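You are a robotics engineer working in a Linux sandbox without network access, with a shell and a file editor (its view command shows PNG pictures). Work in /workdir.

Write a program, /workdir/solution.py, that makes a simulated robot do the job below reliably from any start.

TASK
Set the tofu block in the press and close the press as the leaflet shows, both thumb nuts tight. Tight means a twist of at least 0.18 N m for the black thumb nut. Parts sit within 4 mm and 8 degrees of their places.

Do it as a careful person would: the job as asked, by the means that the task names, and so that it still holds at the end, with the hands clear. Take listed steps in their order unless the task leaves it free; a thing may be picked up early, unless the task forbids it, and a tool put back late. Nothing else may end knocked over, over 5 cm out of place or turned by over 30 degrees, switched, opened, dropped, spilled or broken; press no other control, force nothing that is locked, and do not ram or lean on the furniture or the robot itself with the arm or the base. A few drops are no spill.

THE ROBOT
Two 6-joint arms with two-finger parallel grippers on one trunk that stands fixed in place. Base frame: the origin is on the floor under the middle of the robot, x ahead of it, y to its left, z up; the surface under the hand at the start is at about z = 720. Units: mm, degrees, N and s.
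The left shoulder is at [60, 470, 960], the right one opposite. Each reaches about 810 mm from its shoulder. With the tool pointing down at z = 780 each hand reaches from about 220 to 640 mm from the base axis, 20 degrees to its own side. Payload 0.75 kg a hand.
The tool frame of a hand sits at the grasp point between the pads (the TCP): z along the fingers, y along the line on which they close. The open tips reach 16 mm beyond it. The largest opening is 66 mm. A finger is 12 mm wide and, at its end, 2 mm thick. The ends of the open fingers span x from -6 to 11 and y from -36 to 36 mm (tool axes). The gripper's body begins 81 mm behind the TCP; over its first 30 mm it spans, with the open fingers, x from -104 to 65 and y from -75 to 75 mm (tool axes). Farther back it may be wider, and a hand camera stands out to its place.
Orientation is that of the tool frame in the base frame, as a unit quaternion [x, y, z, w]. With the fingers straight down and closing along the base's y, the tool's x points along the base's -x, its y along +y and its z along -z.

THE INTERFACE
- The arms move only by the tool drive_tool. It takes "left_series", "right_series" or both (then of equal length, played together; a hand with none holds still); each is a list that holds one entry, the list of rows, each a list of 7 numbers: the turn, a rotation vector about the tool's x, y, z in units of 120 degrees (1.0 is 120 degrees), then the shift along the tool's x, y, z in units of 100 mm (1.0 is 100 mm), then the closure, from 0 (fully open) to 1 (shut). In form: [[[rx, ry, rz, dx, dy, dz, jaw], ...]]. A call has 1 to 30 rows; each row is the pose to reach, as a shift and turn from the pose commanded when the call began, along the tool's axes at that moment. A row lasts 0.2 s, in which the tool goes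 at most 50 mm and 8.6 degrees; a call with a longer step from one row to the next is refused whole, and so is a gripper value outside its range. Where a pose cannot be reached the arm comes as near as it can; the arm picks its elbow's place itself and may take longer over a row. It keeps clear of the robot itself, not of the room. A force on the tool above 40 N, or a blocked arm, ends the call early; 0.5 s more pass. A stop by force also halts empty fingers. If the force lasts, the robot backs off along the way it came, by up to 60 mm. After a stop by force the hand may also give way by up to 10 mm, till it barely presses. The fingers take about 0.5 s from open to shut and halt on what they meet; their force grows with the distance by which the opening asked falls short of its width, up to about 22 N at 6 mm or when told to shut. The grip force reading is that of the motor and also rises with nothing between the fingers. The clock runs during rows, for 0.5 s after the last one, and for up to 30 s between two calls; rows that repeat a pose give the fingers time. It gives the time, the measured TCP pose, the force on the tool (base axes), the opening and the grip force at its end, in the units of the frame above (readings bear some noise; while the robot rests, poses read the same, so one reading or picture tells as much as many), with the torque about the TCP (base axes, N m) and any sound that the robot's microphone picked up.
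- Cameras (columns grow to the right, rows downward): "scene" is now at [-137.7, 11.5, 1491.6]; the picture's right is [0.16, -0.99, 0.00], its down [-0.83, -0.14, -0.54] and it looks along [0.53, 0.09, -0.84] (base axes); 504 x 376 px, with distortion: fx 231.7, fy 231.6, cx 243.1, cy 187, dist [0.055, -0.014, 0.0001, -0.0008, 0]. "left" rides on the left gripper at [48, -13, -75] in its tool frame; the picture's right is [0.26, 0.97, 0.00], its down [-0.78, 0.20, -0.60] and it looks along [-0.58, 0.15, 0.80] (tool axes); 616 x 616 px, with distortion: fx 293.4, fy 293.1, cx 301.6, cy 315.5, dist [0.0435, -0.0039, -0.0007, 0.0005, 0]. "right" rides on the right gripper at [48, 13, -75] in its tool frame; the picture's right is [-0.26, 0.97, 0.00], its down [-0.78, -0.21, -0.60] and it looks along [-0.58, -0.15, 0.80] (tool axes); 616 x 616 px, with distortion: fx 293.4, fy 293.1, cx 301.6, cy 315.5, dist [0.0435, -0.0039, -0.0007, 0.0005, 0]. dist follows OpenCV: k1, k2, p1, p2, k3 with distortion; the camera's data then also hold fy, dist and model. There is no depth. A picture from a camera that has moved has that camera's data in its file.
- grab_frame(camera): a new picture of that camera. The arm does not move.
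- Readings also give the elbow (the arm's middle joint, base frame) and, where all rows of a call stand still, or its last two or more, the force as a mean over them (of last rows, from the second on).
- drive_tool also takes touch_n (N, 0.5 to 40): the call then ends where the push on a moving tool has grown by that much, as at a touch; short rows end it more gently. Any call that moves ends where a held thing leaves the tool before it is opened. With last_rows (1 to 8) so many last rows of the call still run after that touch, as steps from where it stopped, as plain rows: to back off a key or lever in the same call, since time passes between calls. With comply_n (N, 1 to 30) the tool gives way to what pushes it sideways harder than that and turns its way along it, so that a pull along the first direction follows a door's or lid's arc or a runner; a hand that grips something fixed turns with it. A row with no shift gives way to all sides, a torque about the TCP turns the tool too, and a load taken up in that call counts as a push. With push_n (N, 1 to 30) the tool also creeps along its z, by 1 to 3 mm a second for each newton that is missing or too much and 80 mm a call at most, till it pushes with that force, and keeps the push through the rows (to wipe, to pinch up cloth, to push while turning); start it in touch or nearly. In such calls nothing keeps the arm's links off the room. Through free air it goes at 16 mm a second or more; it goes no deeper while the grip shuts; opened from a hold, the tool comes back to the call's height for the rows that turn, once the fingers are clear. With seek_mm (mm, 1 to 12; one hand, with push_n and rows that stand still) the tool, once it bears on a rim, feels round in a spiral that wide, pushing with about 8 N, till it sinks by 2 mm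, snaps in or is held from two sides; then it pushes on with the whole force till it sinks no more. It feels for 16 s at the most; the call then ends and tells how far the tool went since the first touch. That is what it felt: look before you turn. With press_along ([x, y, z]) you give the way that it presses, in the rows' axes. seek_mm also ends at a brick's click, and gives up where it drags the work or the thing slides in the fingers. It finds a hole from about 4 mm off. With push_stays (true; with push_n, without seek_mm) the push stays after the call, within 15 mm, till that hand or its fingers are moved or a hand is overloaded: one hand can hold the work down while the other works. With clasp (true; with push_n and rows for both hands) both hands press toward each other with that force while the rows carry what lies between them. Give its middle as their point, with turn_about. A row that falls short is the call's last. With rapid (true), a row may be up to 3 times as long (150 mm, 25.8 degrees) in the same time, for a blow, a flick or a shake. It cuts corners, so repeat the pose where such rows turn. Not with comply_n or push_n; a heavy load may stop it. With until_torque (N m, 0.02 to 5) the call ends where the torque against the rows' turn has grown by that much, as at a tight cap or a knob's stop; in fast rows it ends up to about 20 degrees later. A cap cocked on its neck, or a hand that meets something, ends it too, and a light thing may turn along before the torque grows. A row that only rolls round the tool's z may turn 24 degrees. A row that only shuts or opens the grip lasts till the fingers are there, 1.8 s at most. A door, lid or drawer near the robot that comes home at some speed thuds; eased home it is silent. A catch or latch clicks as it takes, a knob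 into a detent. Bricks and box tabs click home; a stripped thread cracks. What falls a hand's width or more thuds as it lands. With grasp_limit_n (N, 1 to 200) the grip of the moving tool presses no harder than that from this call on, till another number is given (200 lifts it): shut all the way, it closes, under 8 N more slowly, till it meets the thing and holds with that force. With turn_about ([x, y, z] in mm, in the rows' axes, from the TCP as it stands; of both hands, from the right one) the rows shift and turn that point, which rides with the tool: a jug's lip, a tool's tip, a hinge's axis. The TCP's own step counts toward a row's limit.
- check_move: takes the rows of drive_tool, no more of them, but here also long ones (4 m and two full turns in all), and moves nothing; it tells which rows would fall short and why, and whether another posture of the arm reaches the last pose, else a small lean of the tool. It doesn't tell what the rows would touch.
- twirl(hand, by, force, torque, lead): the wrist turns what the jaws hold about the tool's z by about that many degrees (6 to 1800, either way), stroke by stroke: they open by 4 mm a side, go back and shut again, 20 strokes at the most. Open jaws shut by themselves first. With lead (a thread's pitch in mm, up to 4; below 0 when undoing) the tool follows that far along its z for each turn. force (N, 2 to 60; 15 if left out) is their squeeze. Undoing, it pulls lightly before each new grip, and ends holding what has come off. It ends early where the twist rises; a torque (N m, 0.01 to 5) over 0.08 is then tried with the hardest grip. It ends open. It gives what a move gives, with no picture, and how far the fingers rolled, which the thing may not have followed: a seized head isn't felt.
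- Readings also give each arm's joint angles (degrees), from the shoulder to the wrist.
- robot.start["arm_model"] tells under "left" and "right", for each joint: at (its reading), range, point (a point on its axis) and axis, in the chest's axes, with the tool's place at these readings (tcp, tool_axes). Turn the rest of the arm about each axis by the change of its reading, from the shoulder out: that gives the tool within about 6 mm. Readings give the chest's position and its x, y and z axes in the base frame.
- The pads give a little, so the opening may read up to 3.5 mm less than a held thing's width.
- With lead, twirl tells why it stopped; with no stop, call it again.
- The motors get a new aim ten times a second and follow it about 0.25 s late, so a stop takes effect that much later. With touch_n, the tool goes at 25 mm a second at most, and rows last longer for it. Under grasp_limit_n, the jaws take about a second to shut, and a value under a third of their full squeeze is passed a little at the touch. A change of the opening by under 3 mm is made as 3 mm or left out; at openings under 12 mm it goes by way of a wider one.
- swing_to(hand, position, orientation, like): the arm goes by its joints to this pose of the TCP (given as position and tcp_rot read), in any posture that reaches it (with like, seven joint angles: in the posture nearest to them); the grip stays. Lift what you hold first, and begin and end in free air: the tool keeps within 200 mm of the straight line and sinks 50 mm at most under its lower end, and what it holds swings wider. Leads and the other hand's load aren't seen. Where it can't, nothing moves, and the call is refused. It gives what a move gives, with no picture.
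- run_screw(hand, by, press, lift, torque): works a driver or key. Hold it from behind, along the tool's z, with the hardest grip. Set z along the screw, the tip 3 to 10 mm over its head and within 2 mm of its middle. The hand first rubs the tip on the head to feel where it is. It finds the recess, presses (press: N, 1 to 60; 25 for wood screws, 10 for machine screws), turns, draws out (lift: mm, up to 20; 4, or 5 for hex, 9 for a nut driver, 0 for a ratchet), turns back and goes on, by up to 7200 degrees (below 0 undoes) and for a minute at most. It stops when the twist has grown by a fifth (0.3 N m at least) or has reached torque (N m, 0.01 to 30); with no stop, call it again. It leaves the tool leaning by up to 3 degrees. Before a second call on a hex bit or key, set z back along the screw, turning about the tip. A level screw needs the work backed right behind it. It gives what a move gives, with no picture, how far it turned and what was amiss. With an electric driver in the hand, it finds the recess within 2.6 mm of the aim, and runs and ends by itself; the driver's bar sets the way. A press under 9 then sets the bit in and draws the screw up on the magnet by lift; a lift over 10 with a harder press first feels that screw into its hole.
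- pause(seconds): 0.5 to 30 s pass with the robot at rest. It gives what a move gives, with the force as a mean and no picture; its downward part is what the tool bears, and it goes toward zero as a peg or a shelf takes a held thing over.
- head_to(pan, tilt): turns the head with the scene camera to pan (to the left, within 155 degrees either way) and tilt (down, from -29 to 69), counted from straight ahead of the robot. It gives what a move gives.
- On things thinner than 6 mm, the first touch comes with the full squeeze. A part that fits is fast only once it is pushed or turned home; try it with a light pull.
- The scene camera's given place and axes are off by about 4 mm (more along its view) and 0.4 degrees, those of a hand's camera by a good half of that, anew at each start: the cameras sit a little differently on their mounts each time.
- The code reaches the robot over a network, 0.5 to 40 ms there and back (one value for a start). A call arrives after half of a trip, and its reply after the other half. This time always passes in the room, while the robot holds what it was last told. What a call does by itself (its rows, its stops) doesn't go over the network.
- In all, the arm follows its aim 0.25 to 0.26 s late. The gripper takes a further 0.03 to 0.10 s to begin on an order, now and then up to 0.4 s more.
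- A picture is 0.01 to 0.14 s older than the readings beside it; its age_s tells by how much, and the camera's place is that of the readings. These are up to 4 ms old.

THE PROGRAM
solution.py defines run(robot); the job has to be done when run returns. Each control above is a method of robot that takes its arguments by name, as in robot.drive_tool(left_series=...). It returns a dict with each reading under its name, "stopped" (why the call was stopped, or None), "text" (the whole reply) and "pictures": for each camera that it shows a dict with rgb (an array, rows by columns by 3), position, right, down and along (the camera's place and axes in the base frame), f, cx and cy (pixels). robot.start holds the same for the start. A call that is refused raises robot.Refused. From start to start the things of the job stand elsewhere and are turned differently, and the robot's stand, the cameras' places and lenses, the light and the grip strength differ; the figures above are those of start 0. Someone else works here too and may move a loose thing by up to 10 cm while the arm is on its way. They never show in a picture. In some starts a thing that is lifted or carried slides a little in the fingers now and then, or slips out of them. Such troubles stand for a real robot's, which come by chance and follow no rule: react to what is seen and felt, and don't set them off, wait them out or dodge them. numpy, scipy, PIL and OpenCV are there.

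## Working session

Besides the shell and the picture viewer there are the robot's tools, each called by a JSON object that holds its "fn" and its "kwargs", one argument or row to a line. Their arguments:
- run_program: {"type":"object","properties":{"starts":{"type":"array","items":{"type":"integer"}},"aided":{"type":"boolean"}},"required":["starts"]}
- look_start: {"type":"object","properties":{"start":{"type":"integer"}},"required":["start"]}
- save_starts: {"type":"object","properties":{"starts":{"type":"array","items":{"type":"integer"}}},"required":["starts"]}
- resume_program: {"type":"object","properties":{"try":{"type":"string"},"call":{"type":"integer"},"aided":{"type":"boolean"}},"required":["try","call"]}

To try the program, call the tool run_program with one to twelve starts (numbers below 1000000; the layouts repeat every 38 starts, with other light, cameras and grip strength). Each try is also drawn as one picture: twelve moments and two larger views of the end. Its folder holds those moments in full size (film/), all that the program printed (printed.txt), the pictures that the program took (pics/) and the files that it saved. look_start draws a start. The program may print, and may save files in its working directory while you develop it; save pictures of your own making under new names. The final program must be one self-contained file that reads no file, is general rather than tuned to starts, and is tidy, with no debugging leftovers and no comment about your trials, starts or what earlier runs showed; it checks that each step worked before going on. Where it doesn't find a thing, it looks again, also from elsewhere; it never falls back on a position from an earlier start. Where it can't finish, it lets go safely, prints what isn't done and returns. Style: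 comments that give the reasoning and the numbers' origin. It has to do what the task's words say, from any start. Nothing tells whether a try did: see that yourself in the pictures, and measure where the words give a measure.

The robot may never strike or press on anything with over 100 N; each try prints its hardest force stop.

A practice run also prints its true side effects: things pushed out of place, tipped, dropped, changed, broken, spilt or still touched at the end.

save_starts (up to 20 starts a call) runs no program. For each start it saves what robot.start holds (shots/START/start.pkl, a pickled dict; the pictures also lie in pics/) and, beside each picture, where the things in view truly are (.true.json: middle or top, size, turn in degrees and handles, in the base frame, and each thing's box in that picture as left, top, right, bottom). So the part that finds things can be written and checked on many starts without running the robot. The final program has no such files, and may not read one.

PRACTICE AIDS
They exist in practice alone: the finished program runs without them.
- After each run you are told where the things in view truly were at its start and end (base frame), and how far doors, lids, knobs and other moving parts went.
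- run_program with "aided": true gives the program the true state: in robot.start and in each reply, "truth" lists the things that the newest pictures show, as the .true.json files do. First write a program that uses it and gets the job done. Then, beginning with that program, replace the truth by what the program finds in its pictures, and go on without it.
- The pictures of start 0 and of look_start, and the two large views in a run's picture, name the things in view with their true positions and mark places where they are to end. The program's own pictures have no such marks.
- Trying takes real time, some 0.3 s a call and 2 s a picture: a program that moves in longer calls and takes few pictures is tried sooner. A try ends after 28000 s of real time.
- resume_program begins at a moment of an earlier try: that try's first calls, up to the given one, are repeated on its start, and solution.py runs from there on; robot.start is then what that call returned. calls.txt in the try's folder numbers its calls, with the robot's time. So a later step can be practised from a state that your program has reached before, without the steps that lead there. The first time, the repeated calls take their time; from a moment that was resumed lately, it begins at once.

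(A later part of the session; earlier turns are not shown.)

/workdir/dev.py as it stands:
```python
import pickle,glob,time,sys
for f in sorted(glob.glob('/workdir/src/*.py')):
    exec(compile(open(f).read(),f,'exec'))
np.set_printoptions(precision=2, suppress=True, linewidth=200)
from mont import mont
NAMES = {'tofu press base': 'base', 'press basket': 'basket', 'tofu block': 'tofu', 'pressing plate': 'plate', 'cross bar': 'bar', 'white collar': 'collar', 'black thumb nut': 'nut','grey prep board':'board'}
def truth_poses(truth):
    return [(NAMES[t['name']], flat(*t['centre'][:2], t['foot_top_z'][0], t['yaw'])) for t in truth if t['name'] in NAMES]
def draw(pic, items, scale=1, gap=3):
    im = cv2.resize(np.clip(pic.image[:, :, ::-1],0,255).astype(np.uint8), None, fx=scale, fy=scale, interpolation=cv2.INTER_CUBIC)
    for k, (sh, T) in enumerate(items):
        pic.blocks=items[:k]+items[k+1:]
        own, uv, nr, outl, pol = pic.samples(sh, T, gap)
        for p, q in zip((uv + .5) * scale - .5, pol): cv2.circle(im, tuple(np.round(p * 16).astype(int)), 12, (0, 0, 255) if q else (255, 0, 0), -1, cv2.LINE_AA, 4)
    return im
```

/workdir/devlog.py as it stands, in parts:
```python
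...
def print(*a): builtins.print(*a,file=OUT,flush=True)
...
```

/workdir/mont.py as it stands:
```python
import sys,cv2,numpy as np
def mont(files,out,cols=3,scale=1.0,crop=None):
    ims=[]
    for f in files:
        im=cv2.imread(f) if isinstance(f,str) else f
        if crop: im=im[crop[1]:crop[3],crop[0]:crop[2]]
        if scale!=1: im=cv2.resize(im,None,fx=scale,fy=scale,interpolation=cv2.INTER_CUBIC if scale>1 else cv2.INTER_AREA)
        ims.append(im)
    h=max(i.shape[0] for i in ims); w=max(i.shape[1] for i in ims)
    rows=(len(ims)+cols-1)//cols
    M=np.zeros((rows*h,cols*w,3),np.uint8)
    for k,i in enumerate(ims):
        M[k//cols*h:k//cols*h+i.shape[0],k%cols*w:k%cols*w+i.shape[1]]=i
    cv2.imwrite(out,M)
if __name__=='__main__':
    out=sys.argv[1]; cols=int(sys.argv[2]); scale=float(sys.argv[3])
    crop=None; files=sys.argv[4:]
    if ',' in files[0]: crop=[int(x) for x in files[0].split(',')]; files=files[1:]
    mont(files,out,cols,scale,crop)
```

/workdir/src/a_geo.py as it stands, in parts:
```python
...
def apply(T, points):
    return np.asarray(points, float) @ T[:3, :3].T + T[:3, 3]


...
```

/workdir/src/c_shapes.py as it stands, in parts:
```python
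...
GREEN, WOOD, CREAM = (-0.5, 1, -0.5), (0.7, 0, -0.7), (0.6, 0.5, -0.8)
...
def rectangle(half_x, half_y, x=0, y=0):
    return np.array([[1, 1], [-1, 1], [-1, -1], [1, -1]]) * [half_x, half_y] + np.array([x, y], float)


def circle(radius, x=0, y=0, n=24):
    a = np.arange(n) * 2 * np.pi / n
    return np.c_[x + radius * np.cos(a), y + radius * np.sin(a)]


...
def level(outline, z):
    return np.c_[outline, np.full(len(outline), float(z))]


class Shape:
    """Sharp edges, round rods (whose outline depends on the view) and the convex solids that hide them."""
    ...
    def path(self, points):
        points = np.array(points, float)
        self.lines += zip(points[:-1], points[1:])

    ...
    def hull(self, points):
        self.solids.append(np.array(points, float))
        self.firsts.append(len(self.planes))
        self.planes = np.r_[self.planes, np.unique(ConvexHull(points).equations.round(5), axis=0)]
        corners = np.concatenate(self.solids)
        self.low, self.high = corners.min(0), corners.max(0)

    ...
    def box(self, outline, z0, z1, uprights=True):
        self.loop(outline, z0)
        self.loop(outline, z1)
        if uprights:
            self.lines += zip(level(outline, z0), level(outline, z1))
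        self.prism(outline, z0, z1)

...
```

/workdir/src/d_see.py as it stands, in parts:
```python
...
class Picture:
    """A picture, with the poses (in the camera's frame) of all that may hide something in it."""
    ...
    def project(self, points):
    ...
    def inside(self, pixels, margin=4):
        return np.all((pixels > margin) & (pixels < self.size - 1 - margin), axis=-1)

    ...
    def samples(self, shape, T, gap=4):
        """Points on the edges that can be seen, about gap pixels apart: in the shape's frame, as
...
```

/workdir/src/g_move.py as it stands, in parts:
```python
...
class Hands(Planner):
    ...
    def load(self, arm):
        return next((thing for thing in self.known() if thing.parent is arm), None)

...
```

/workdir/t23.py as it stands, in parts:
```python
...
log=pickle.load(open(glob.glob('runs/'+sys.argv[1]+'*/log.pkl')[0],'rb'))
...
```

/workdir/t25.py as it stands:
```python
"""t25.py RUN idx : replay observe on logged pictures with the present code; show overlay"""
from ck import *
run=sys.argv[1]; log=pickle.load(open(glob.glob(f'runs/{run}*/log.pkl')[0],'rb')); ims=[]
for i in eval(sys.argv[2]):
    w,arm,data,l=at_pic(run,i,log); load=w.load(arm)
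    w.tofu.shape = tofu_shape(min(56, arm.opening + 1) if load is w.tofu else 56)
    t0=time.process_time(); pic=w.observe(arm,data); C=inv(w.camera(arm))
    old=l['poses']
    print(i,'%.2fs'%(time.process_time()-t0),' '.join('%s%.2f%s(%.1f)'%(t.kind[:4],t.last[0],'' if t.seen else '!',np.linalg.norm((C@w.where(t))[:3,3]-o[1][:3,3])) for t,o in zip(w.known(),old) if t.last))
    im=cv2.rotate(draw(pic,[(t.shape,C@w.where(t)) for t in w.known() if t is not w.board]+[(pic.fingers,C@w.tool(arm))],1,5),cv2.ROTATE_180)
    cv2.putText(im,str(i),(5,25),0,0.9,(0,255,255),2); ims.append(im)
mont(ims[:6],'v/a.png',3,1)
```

View /workdir/v/a.png

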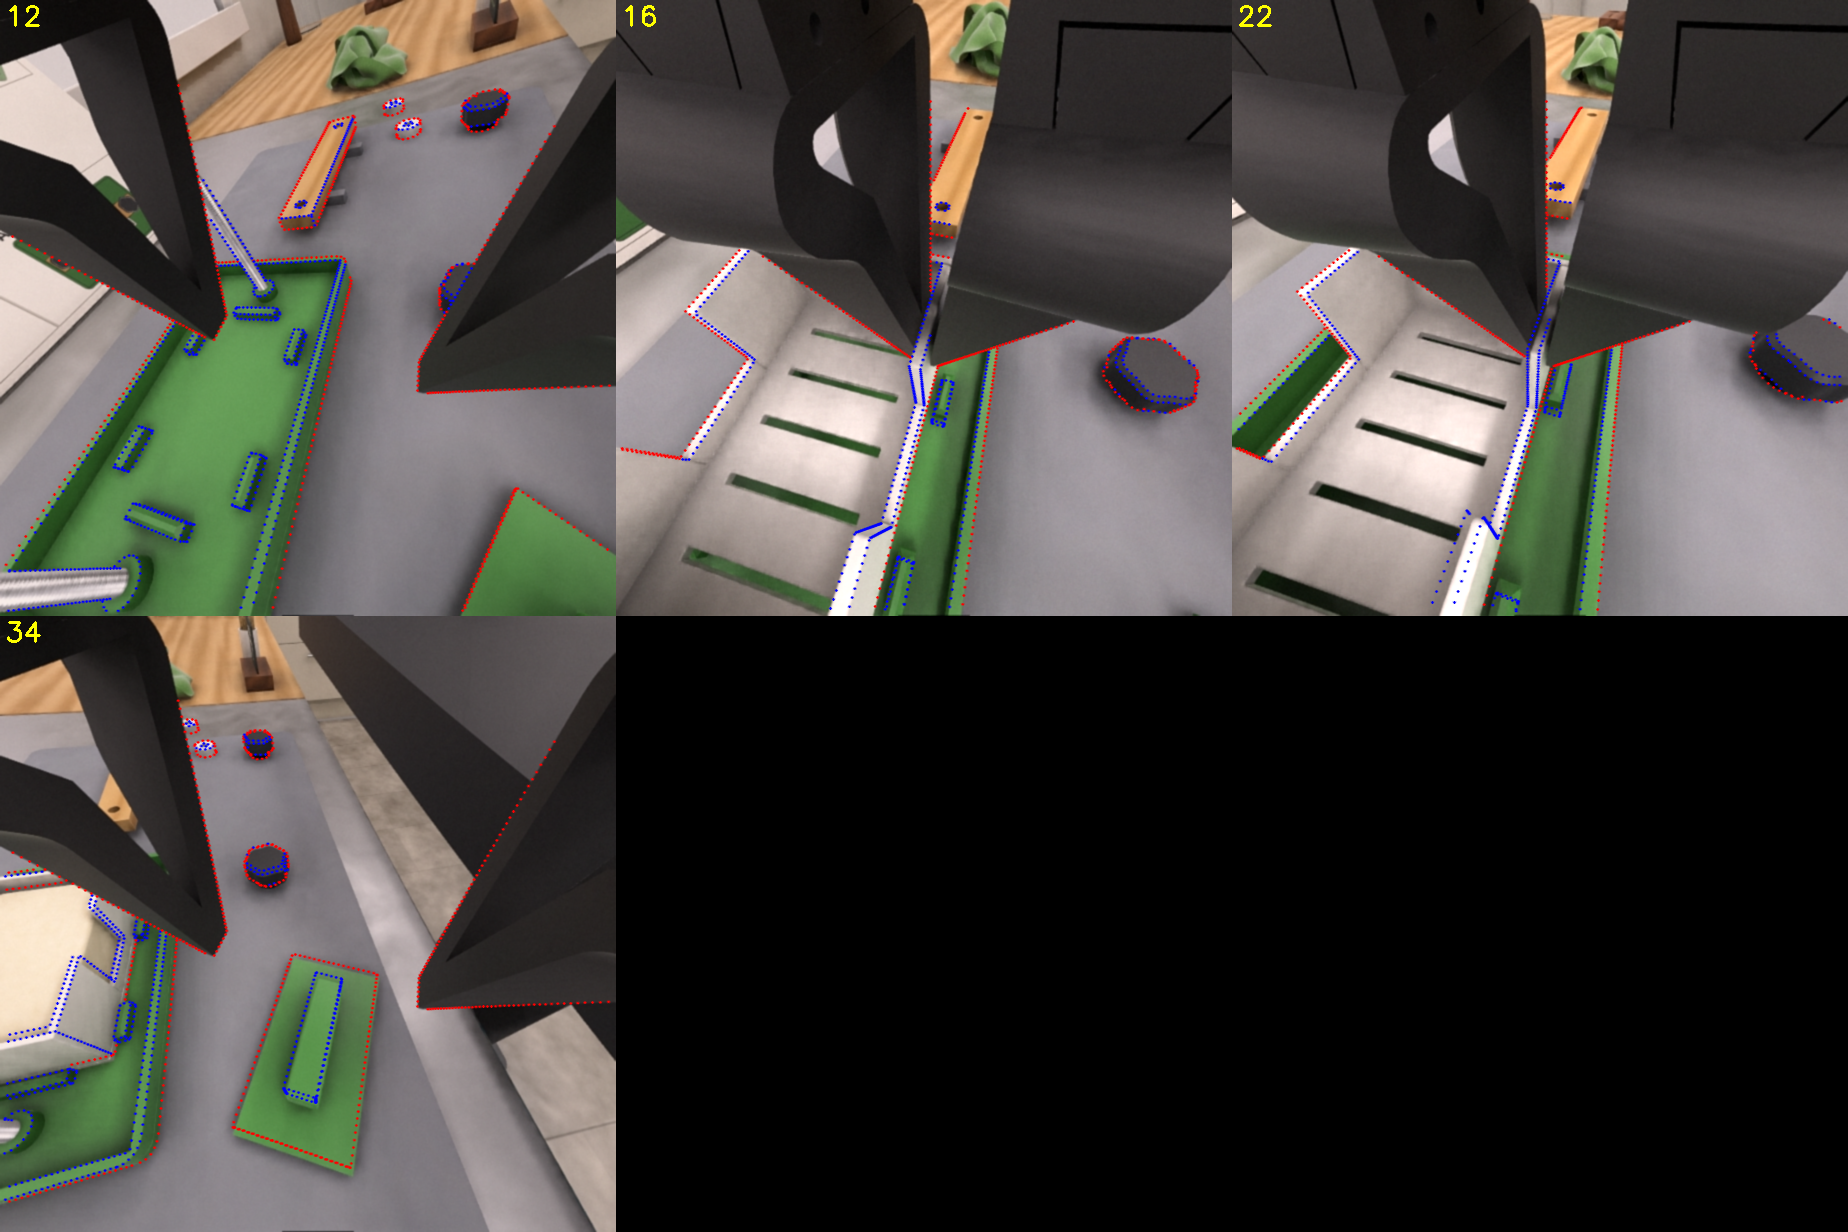

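```bash
cd /workdir && export OMP_NUM_THREADS=1 OPENBLAS_NUM_THREADS=1 && sed -n 1,100p runs/028_start11/out.txt | cut -c1-200 | sed -n 38,75p; python3 t25.py 028_start11 "[24,25,26,30]"
```

```text
== base left 36 [439.  31. 729.]
  pic24 [76] l z829 base0.92 boar0.70 bar0.98 coll0.89
  pic25 [79] l z773 base0.99 boar0.75 bar0.99
   sink [0.54 1.19] 1.2
   gripped 6.7 6.9
  pic26 [86] l z812 base0.96 boar0.51! bar0.99 nut0.87 coll0.93
-- call 86 t 151.0
== install basket left 8 [-34.  32.  43. 180.  -0.   0.]
  pic27 [88] l z861 base0.90 boar0.60! bar0.88 plat0.89 tofu1.00 bask0.98 nut0.89
  pic28 [91] l z803 base0.90 boar0.61! bar0.94 plat0.98 tofu1.00 bask0.99
   sink [0.72 1.63] 0.9
   gripped 2.0 33.1
  pic29 [95] l z802 boar0.69 plat0.98 tofu1.00 bask0.94 | held [-34.   31.6  44.1 179.7   0.2  -0. ] rel [200.7 -41.2  28.7  -0.3   0. ] true [200. -40.  29.   0.]
  pic30 [98] l z817 base0.98 boar0.71 bask0.98 | held [-34.   31.6  44.2 179.8   0.2   0.1] rel [-1.9  0.3 43.5  0.1  0. ] true [-3.  0. 44.  0.]
  pic31 [100] l z794 base0.97 boar0.75 bask0.99 | held [-34.   31.6  44.1 179.7   0.2  -0. ] rel [ 0.9 -0.5 20.4  0.1  0. ] true [-1. -1. 21.  0.]
   sink [1.36 6.37] 5.9
  pic32 [102] l z785 base0.98 boar0.77 bask0.96 | held [ -33.6   31.7   43.7 -179.9   -0.3    1.7] rel [-0.4 -1.  12.8 -0.2  1.4] true [-2. -2. 12.  0.]
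  pic33 [104] l z793 base0.98 boar0.76 bask0.98 | held [-33.6  31.6  44.2 180.    0.1  -1.5] rel [ 1.3  0.  19.8  0.3  0. ] true [-1.  0. 21.  1.]
   sink [1.69 3.86] 5.7
  pic34 [106] l z783 base0.97 boar0.80 bask0.98 | held [ -33.2   31.6   43.9 -179.6   -0.3    5.1] rel [-0.1 -0.9 11.2 -0.1  2.4] true [-1. -1. 10.  0.]
  pic35 [108] l z795 base0.98 boar0.81 bask0.98 | held [ -33.2   31.6   44.3 -179.8   -0.2    5.6] rel [-0.8 -2.4 21.9  0.2  0. ] true [-3. -3. 23.  0.]
   sink [1.45 5.24] 6.2
  pic36 [110] l z784 base0.98 boar0.83 bask0.97 | held [ -32.9   31.6   43.6 -179.3   -0.5    8.1] rel [-0.3 -1.2 12.2  0.   1.5] true [-2. -2. 11.  0.]
  pic37 [112] l z796 base0.98 boar0.81 bask0.98 | held [ -33.    31.5   44.2 -179.6   -0.4    8.2] rel [-0.  -0.4 22.3  0.3  0. ] true [-2. -1. 23.  1.]
   sink [1.62 2.14] 10.8
  pic38 [114] l z781 base0.97 boar0.85 bask0.97 | held [ -32.2   31.5   43.9 -179.    -1.    13.4] rel [ 0.3 -0.2 10.1 -0.4  3.3] true [-1. -1.  8.  0.]
  pic39 [116] l z796 base0.98 boar0.81 bask0.98 | held [ -32.4   31.4   44.3 -179.3   -0.6   13.4] rel [-1.7 -1.5 22.4 -0.   2.3] true [-3. -1. 21.  0.]
   sink [3.25 7.9 ] 6.0
  pic40 [118] l z787 base0.99 boar0.86 bask0.98 | held [ -32.4   31.4   44.1 -179.2   -0.1   13.7] rel [-4.5 -2.2 14.3  0.4  2.9] true [-5. -2. 13.  1.]
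== SETBACK the basket does not go home
   sink [1.05 1.63] 1.2
  pic41 [125] l z837 base0.88 boar0.60! bar0.87 plat0.98 tofu0.95 bask0.98 nut0.92
-- call 128 t 210.3
== install basket left 8 [ 34.  32.  43.   0. 180.   0.]
  pic42 [131] l z860 boar0.53! plat0.99 tofu1.00 bask0.99 nut0.80
  pic43 [134] l z800 plat0.99 tofu1.00 bask0.98 nut0.91
   sink [ 0.35 -0.09] 1.5
   gripped 2.0 33.4
24 0.87s base0.92(0.0) boar0.69(0.0) bar0.98(0.0) coll0.86(0.0)
25 0.49s base0.99(0.0) boar0.74(0.0) bar0.99(0.0)
26 1.99s base0.78(2.5) boar0.51!(0.1) bar0.98(0.1) nut0.87(0.1) coll0.93(0.1)
30 0.54s base0.98(0.0) boar0.71(0.0) bask0.98(0.0)
```

View /workdir/v/a.png

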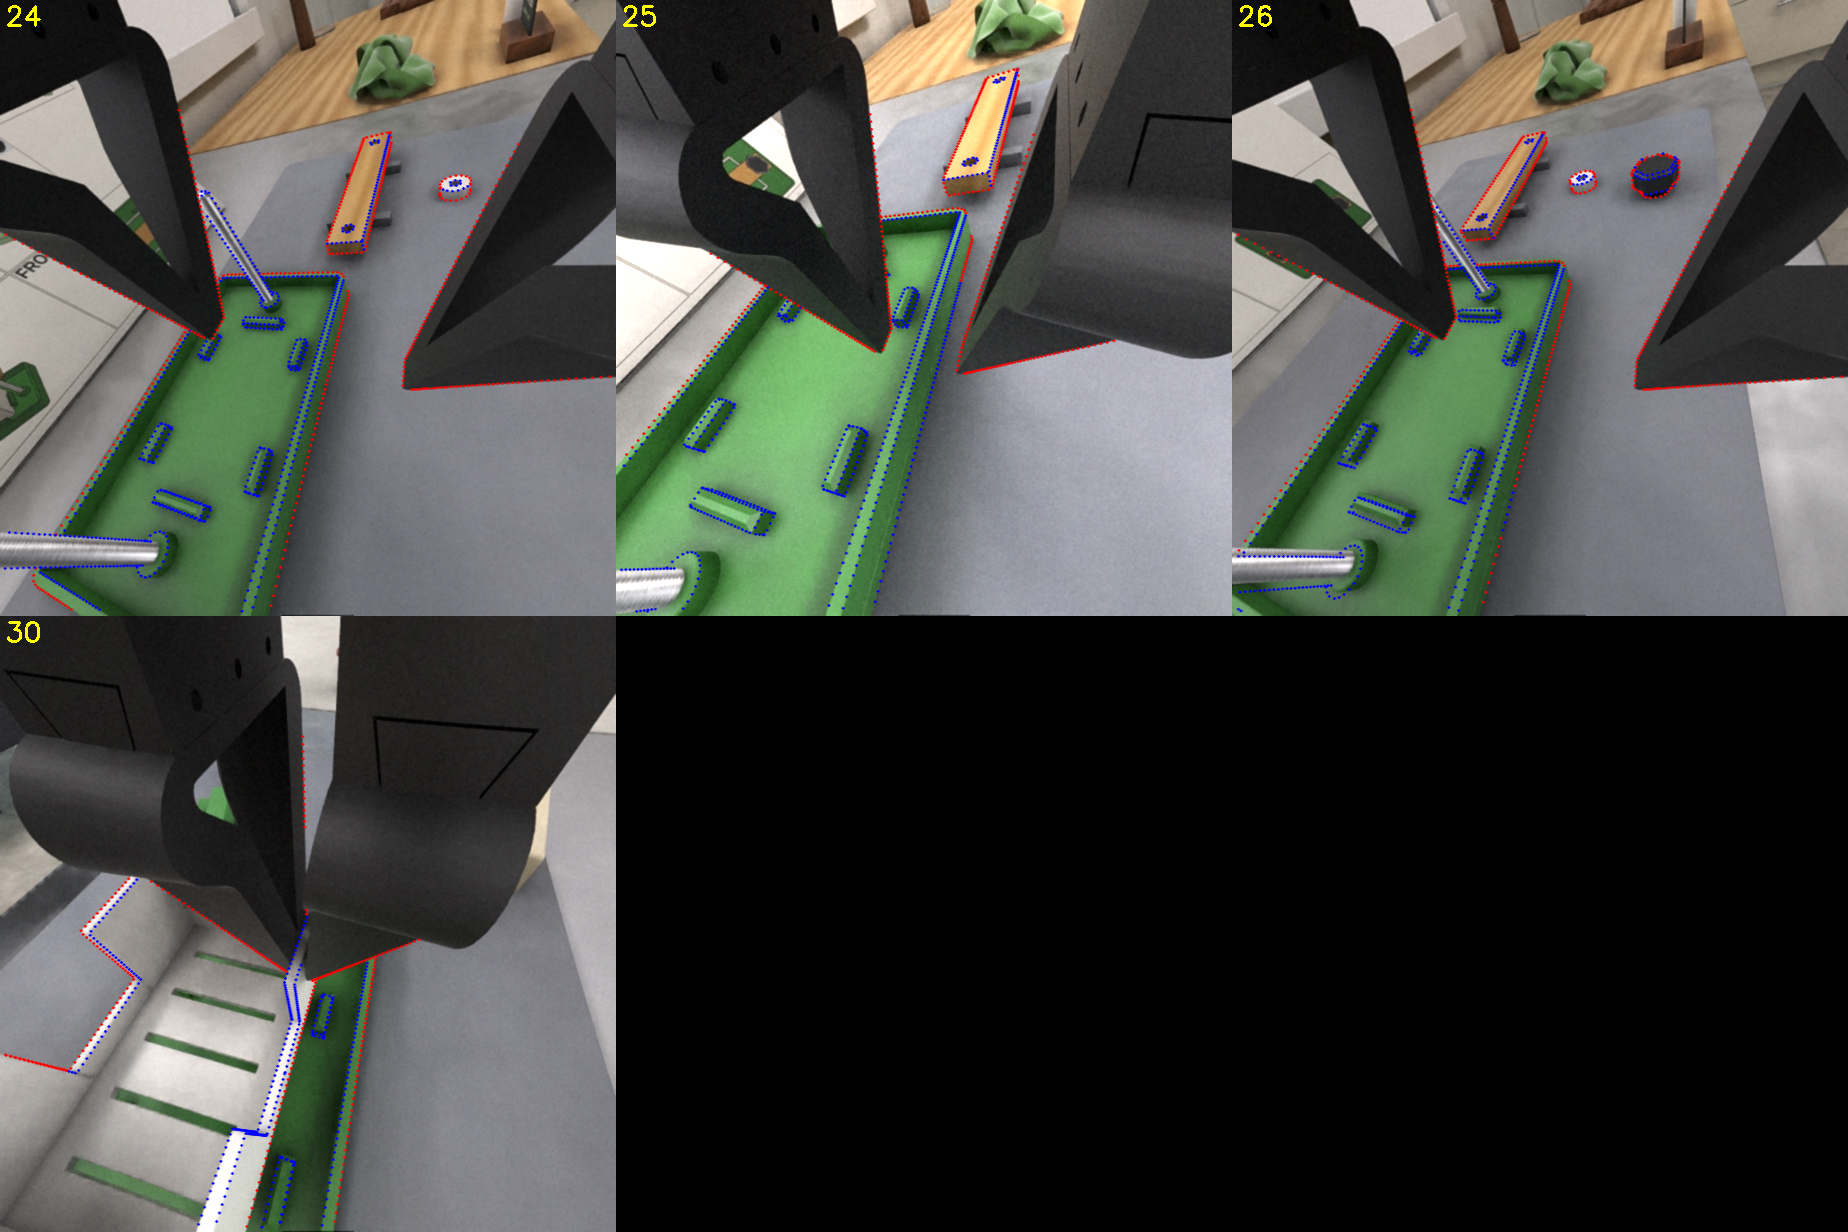

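```bash
cd /workdir && export OMP_NUM_THREADS=1 OPENBLAS_NUM_THREADS=1 && for r in 0 3 5 7 11 13 15 26; do echo "start $r"; awk '/== install basket/{f=1} /== seated basket/{f=0} f' runs/028_start$r/out.txt | grep held | sed 's/.*rel/rel/' | sed -n 2,4p | tr '\n' ';'; echo; done; python3 show.py 028_start11 4 2.6 "[30,31,32]" 1 250,330,420,616; cp v/a.png v/b.png;  python3 show.py 028_start11 4 2.6 "[30,31,32]" 0 250,330,420,616; python3 -c "
import cv2,numpy as np
a=cv2.imread('v/a.png');b=cv2.imread('v/b.png');print(a.shape);w=a.shape[1]*3//4; cv2.imwrite('v/a.png',np.vstack([np.clip(a[:,:w]*1.8,0,255).astype(np.uint8),b[:,:w]]))"
```

```text
start 0
rel [-1.6  0.  40.8 -0.   2.4] true [ 2.  0. 39.  0.];rel [-0.2 -1.1 22.5 -0.1  0.6] true [ 3. -1. 23.  0.];rel [-0.9 -0.5 10.6 -0.   3.8] true [1. 0. 8. 0.];
start 3
rel [-1.6  1.7 41.3 -0.4  0.8] true [-2.  2. 42.  0.];rel [ 1.9  1.2 17.   0.   1. ] true [ 1.  2. 17.  0.];rel [-0.8  0.3  7.  -0.3  0.7] true [-1.  1.  8.  0.];
start 5
rel [-1.  -1.  44.6 -0.1  0.9] true [-1. -1. 44.  0.];rel [ 0.5  1.3 20.5 -0.2  0.9] true [ 0.  1. 21.  0.];rel [-0.3 -0.3  7.1  0.1  1. ] true [0. 0. 8. 0.];
start 7
rel [-1.1  1.7 38.6  0.   3.4] true [ 0.  1. 36.  0.];rel [ 0.8  0.5 21.6  0.1  0.9] true [ 1.  0. 22.  0.];rel [-1.1 -0.8  7.1  0.1  0.7] true [-1. -1.  8.  0.];
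start 11
rel [-1.9  0.3 43.5  0.1  0. ] true [-3.  0. 44.  0.];rel [ 0.9 -0.5 20.4  0.1  0. ] true [-1. -1. 21.  0.];rel [-0.4 -1.  12.8 -0.2  1.4] true [-2. -2. 12.  0.];
start 13
rel [-0.6 -0.2 43.  -0.2  0. ] true [-1. -1. 41.  0.];rel [-1.1 -0.8 21.9  0.1  0. ] true [-1. -1. 19.  0.];rel [-2.2  0.3 10.7 -0.4  0. ] true [-1.  0. 10.  0.];
start 15
rel [-0.9  0.8 43.8 -0.1  0. ] true [-1.  1. 45.  0.];rel [ 0.3  0.8 22.4  0.   0. ] true [ 0.  1. 23.  0.];rel [-0.1 -0.5  6.6 -0.   0. ] true [0. 0. 8. 0.];
start 26
rel [ 0.7 -0.6 42.2  0.   0.3] true [ 1. -1. 43.  0.];rel [ 0.9  0.3 20.   0.1  0.5] true [ 1.  0. 21.  0.];rel [-0.5 -0.5  6.8 -0.   0.4] true [ 0. -1.  8.  0.];
(743, 1768, 3)
```

View /workdir/v/a.png

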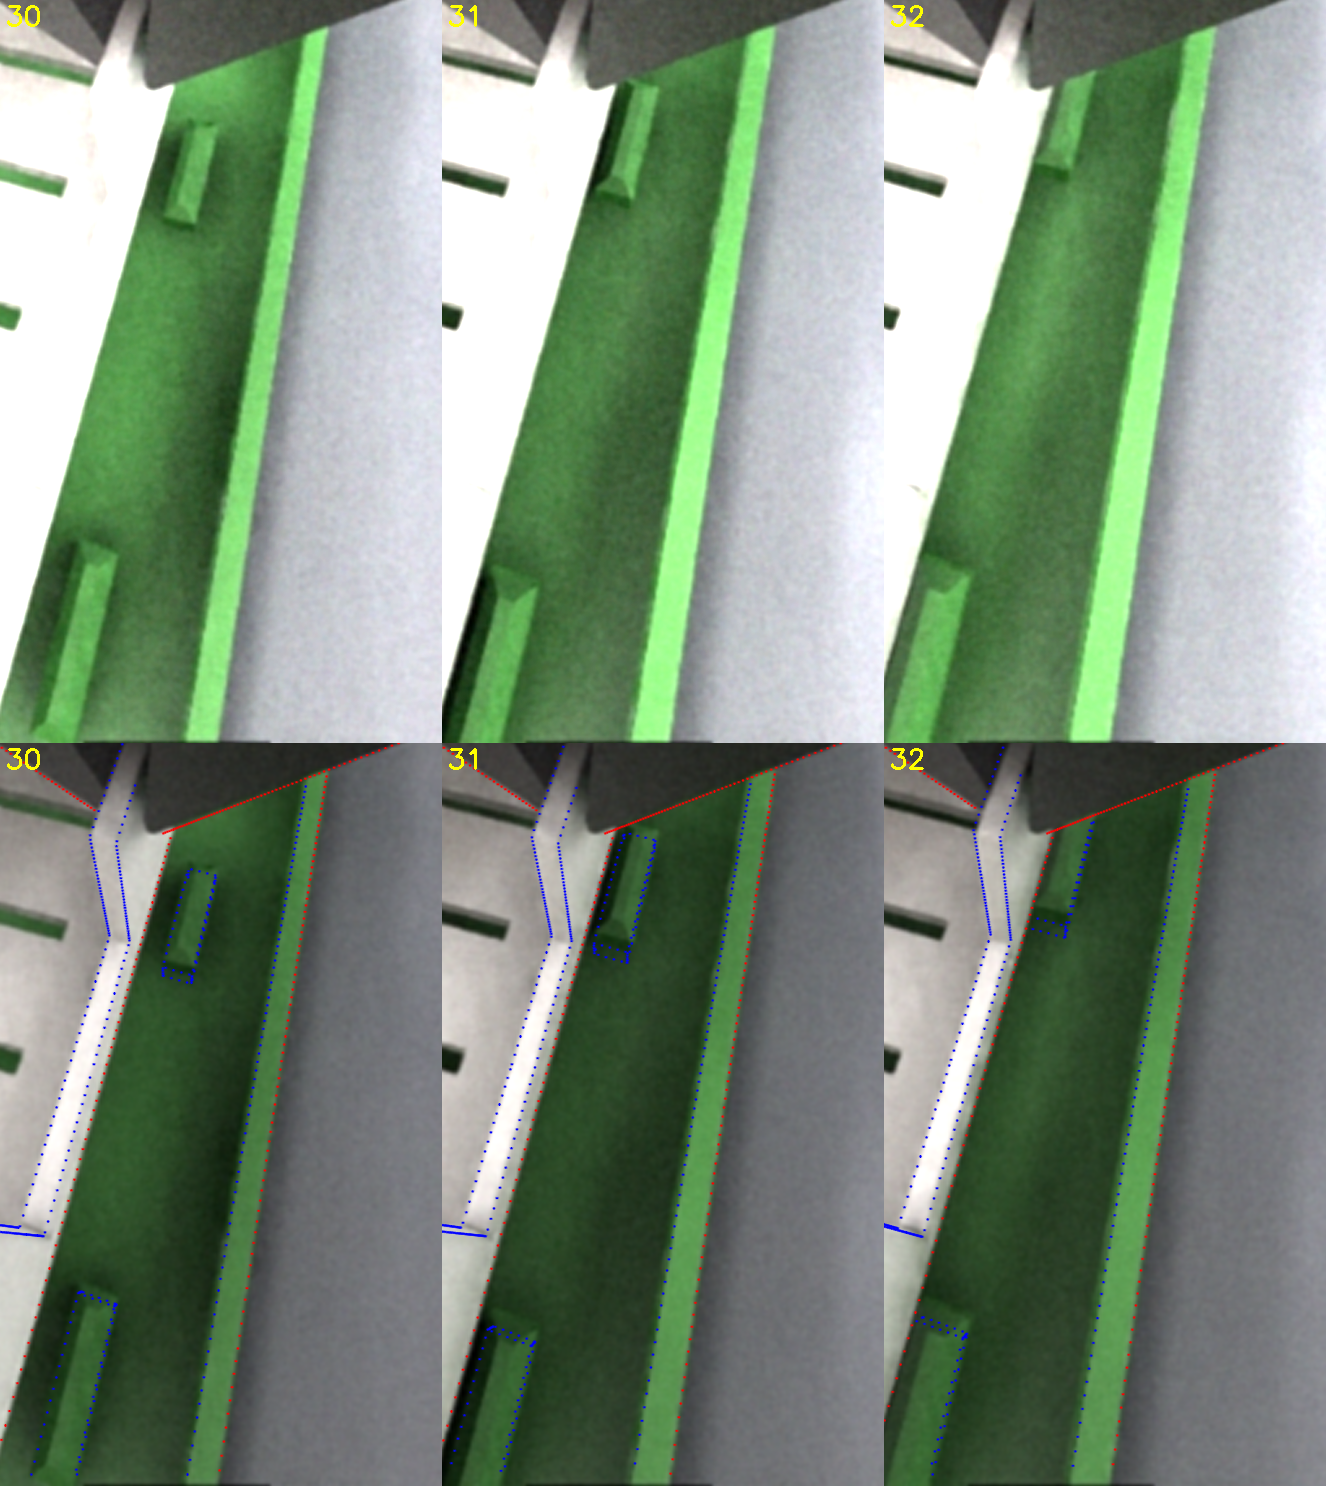

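```bash
cd /workdir && export OMP_NUM_THREADS=1 OPENBLAS_NUM_THREADS=1 && cat > t26.py <<'EOF'
from dev import *
ims=[]
def hip(hx,hy,x,y,ze,zr):
    s=Shape(GREEN); out=rectangle(hx,hy,x,y); s.box(out,6.3,ze); c=min(hx,hy); r=rectangle(hx-c+0.01,hy-c+0.01,x,y)
    s.lines+=zip(level(out,ze),level(r,zr)); s.path(level(r[[0,2]],zr)); s.hull(np.r_[level(out,ze),level(r,zr)]); return s
ze,zr=float(sys.argv[1]),float(sys.argv[2])
for run,i in (('028_start0',11),('028_start11',25),('028_start5',16),('028_start0',10)):
    l=pickle.load(open(f'runs/{run}/log.pkl','rb'))[i]; d=dict(l['pic'],rgb=cv2.imdecode(l['pic']['rgb'],1)); pic=Picture(d)
    B=[T for k,T in l['poses'] if k=='base'][0]
    ribs=[(3,16,k*57,0) for k in (1,-1)]+[(10,3,k*34,j*37) for k in (1,-1) for j in (1,-1)]
    ribs=[r for r in ribs if pic.inside(pic.project(apply(B,(r[2],r[3],9))),45)]
    ribs=sorted(ribs,key=lambda r:np.linalg.norm(apply(B,(r[2],r[3],9))))[:2]
    for r in ribs:
        sh=hip(*r,ze,zr); c=pic.project(apply(B,(r[2],r[3],9))).astype(int); h=52; sc=4.3
        crop=np.clip(np.pad(pic.image,((h,h),(h,h),(0,0)))[c[1]:c[1]+2*h,c[0]:c[0]+2*h,::-1]*1.5,0,255).astype(np.uint8); im=cv2.resize(crop,None,fx=sc,fy=sc,interpolation=cv2.INTER_CUBIC)
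        own,uv,*_=pic.samples(sh,B,2.5)
        for p in (uv-c+h+.5)*sc-.5: cv2.circle(im,tuple(np.round(p*16).astype(int)),16,(0,0,255),-1,cv2.LINE_AA,4)
        ims.append(cv2.rotate(im,cv2.ROTATE_180))
mont(ims,'v/a.png',4,1)
EOF
python3 t26.py 10 13
```

```text
(no output)
```

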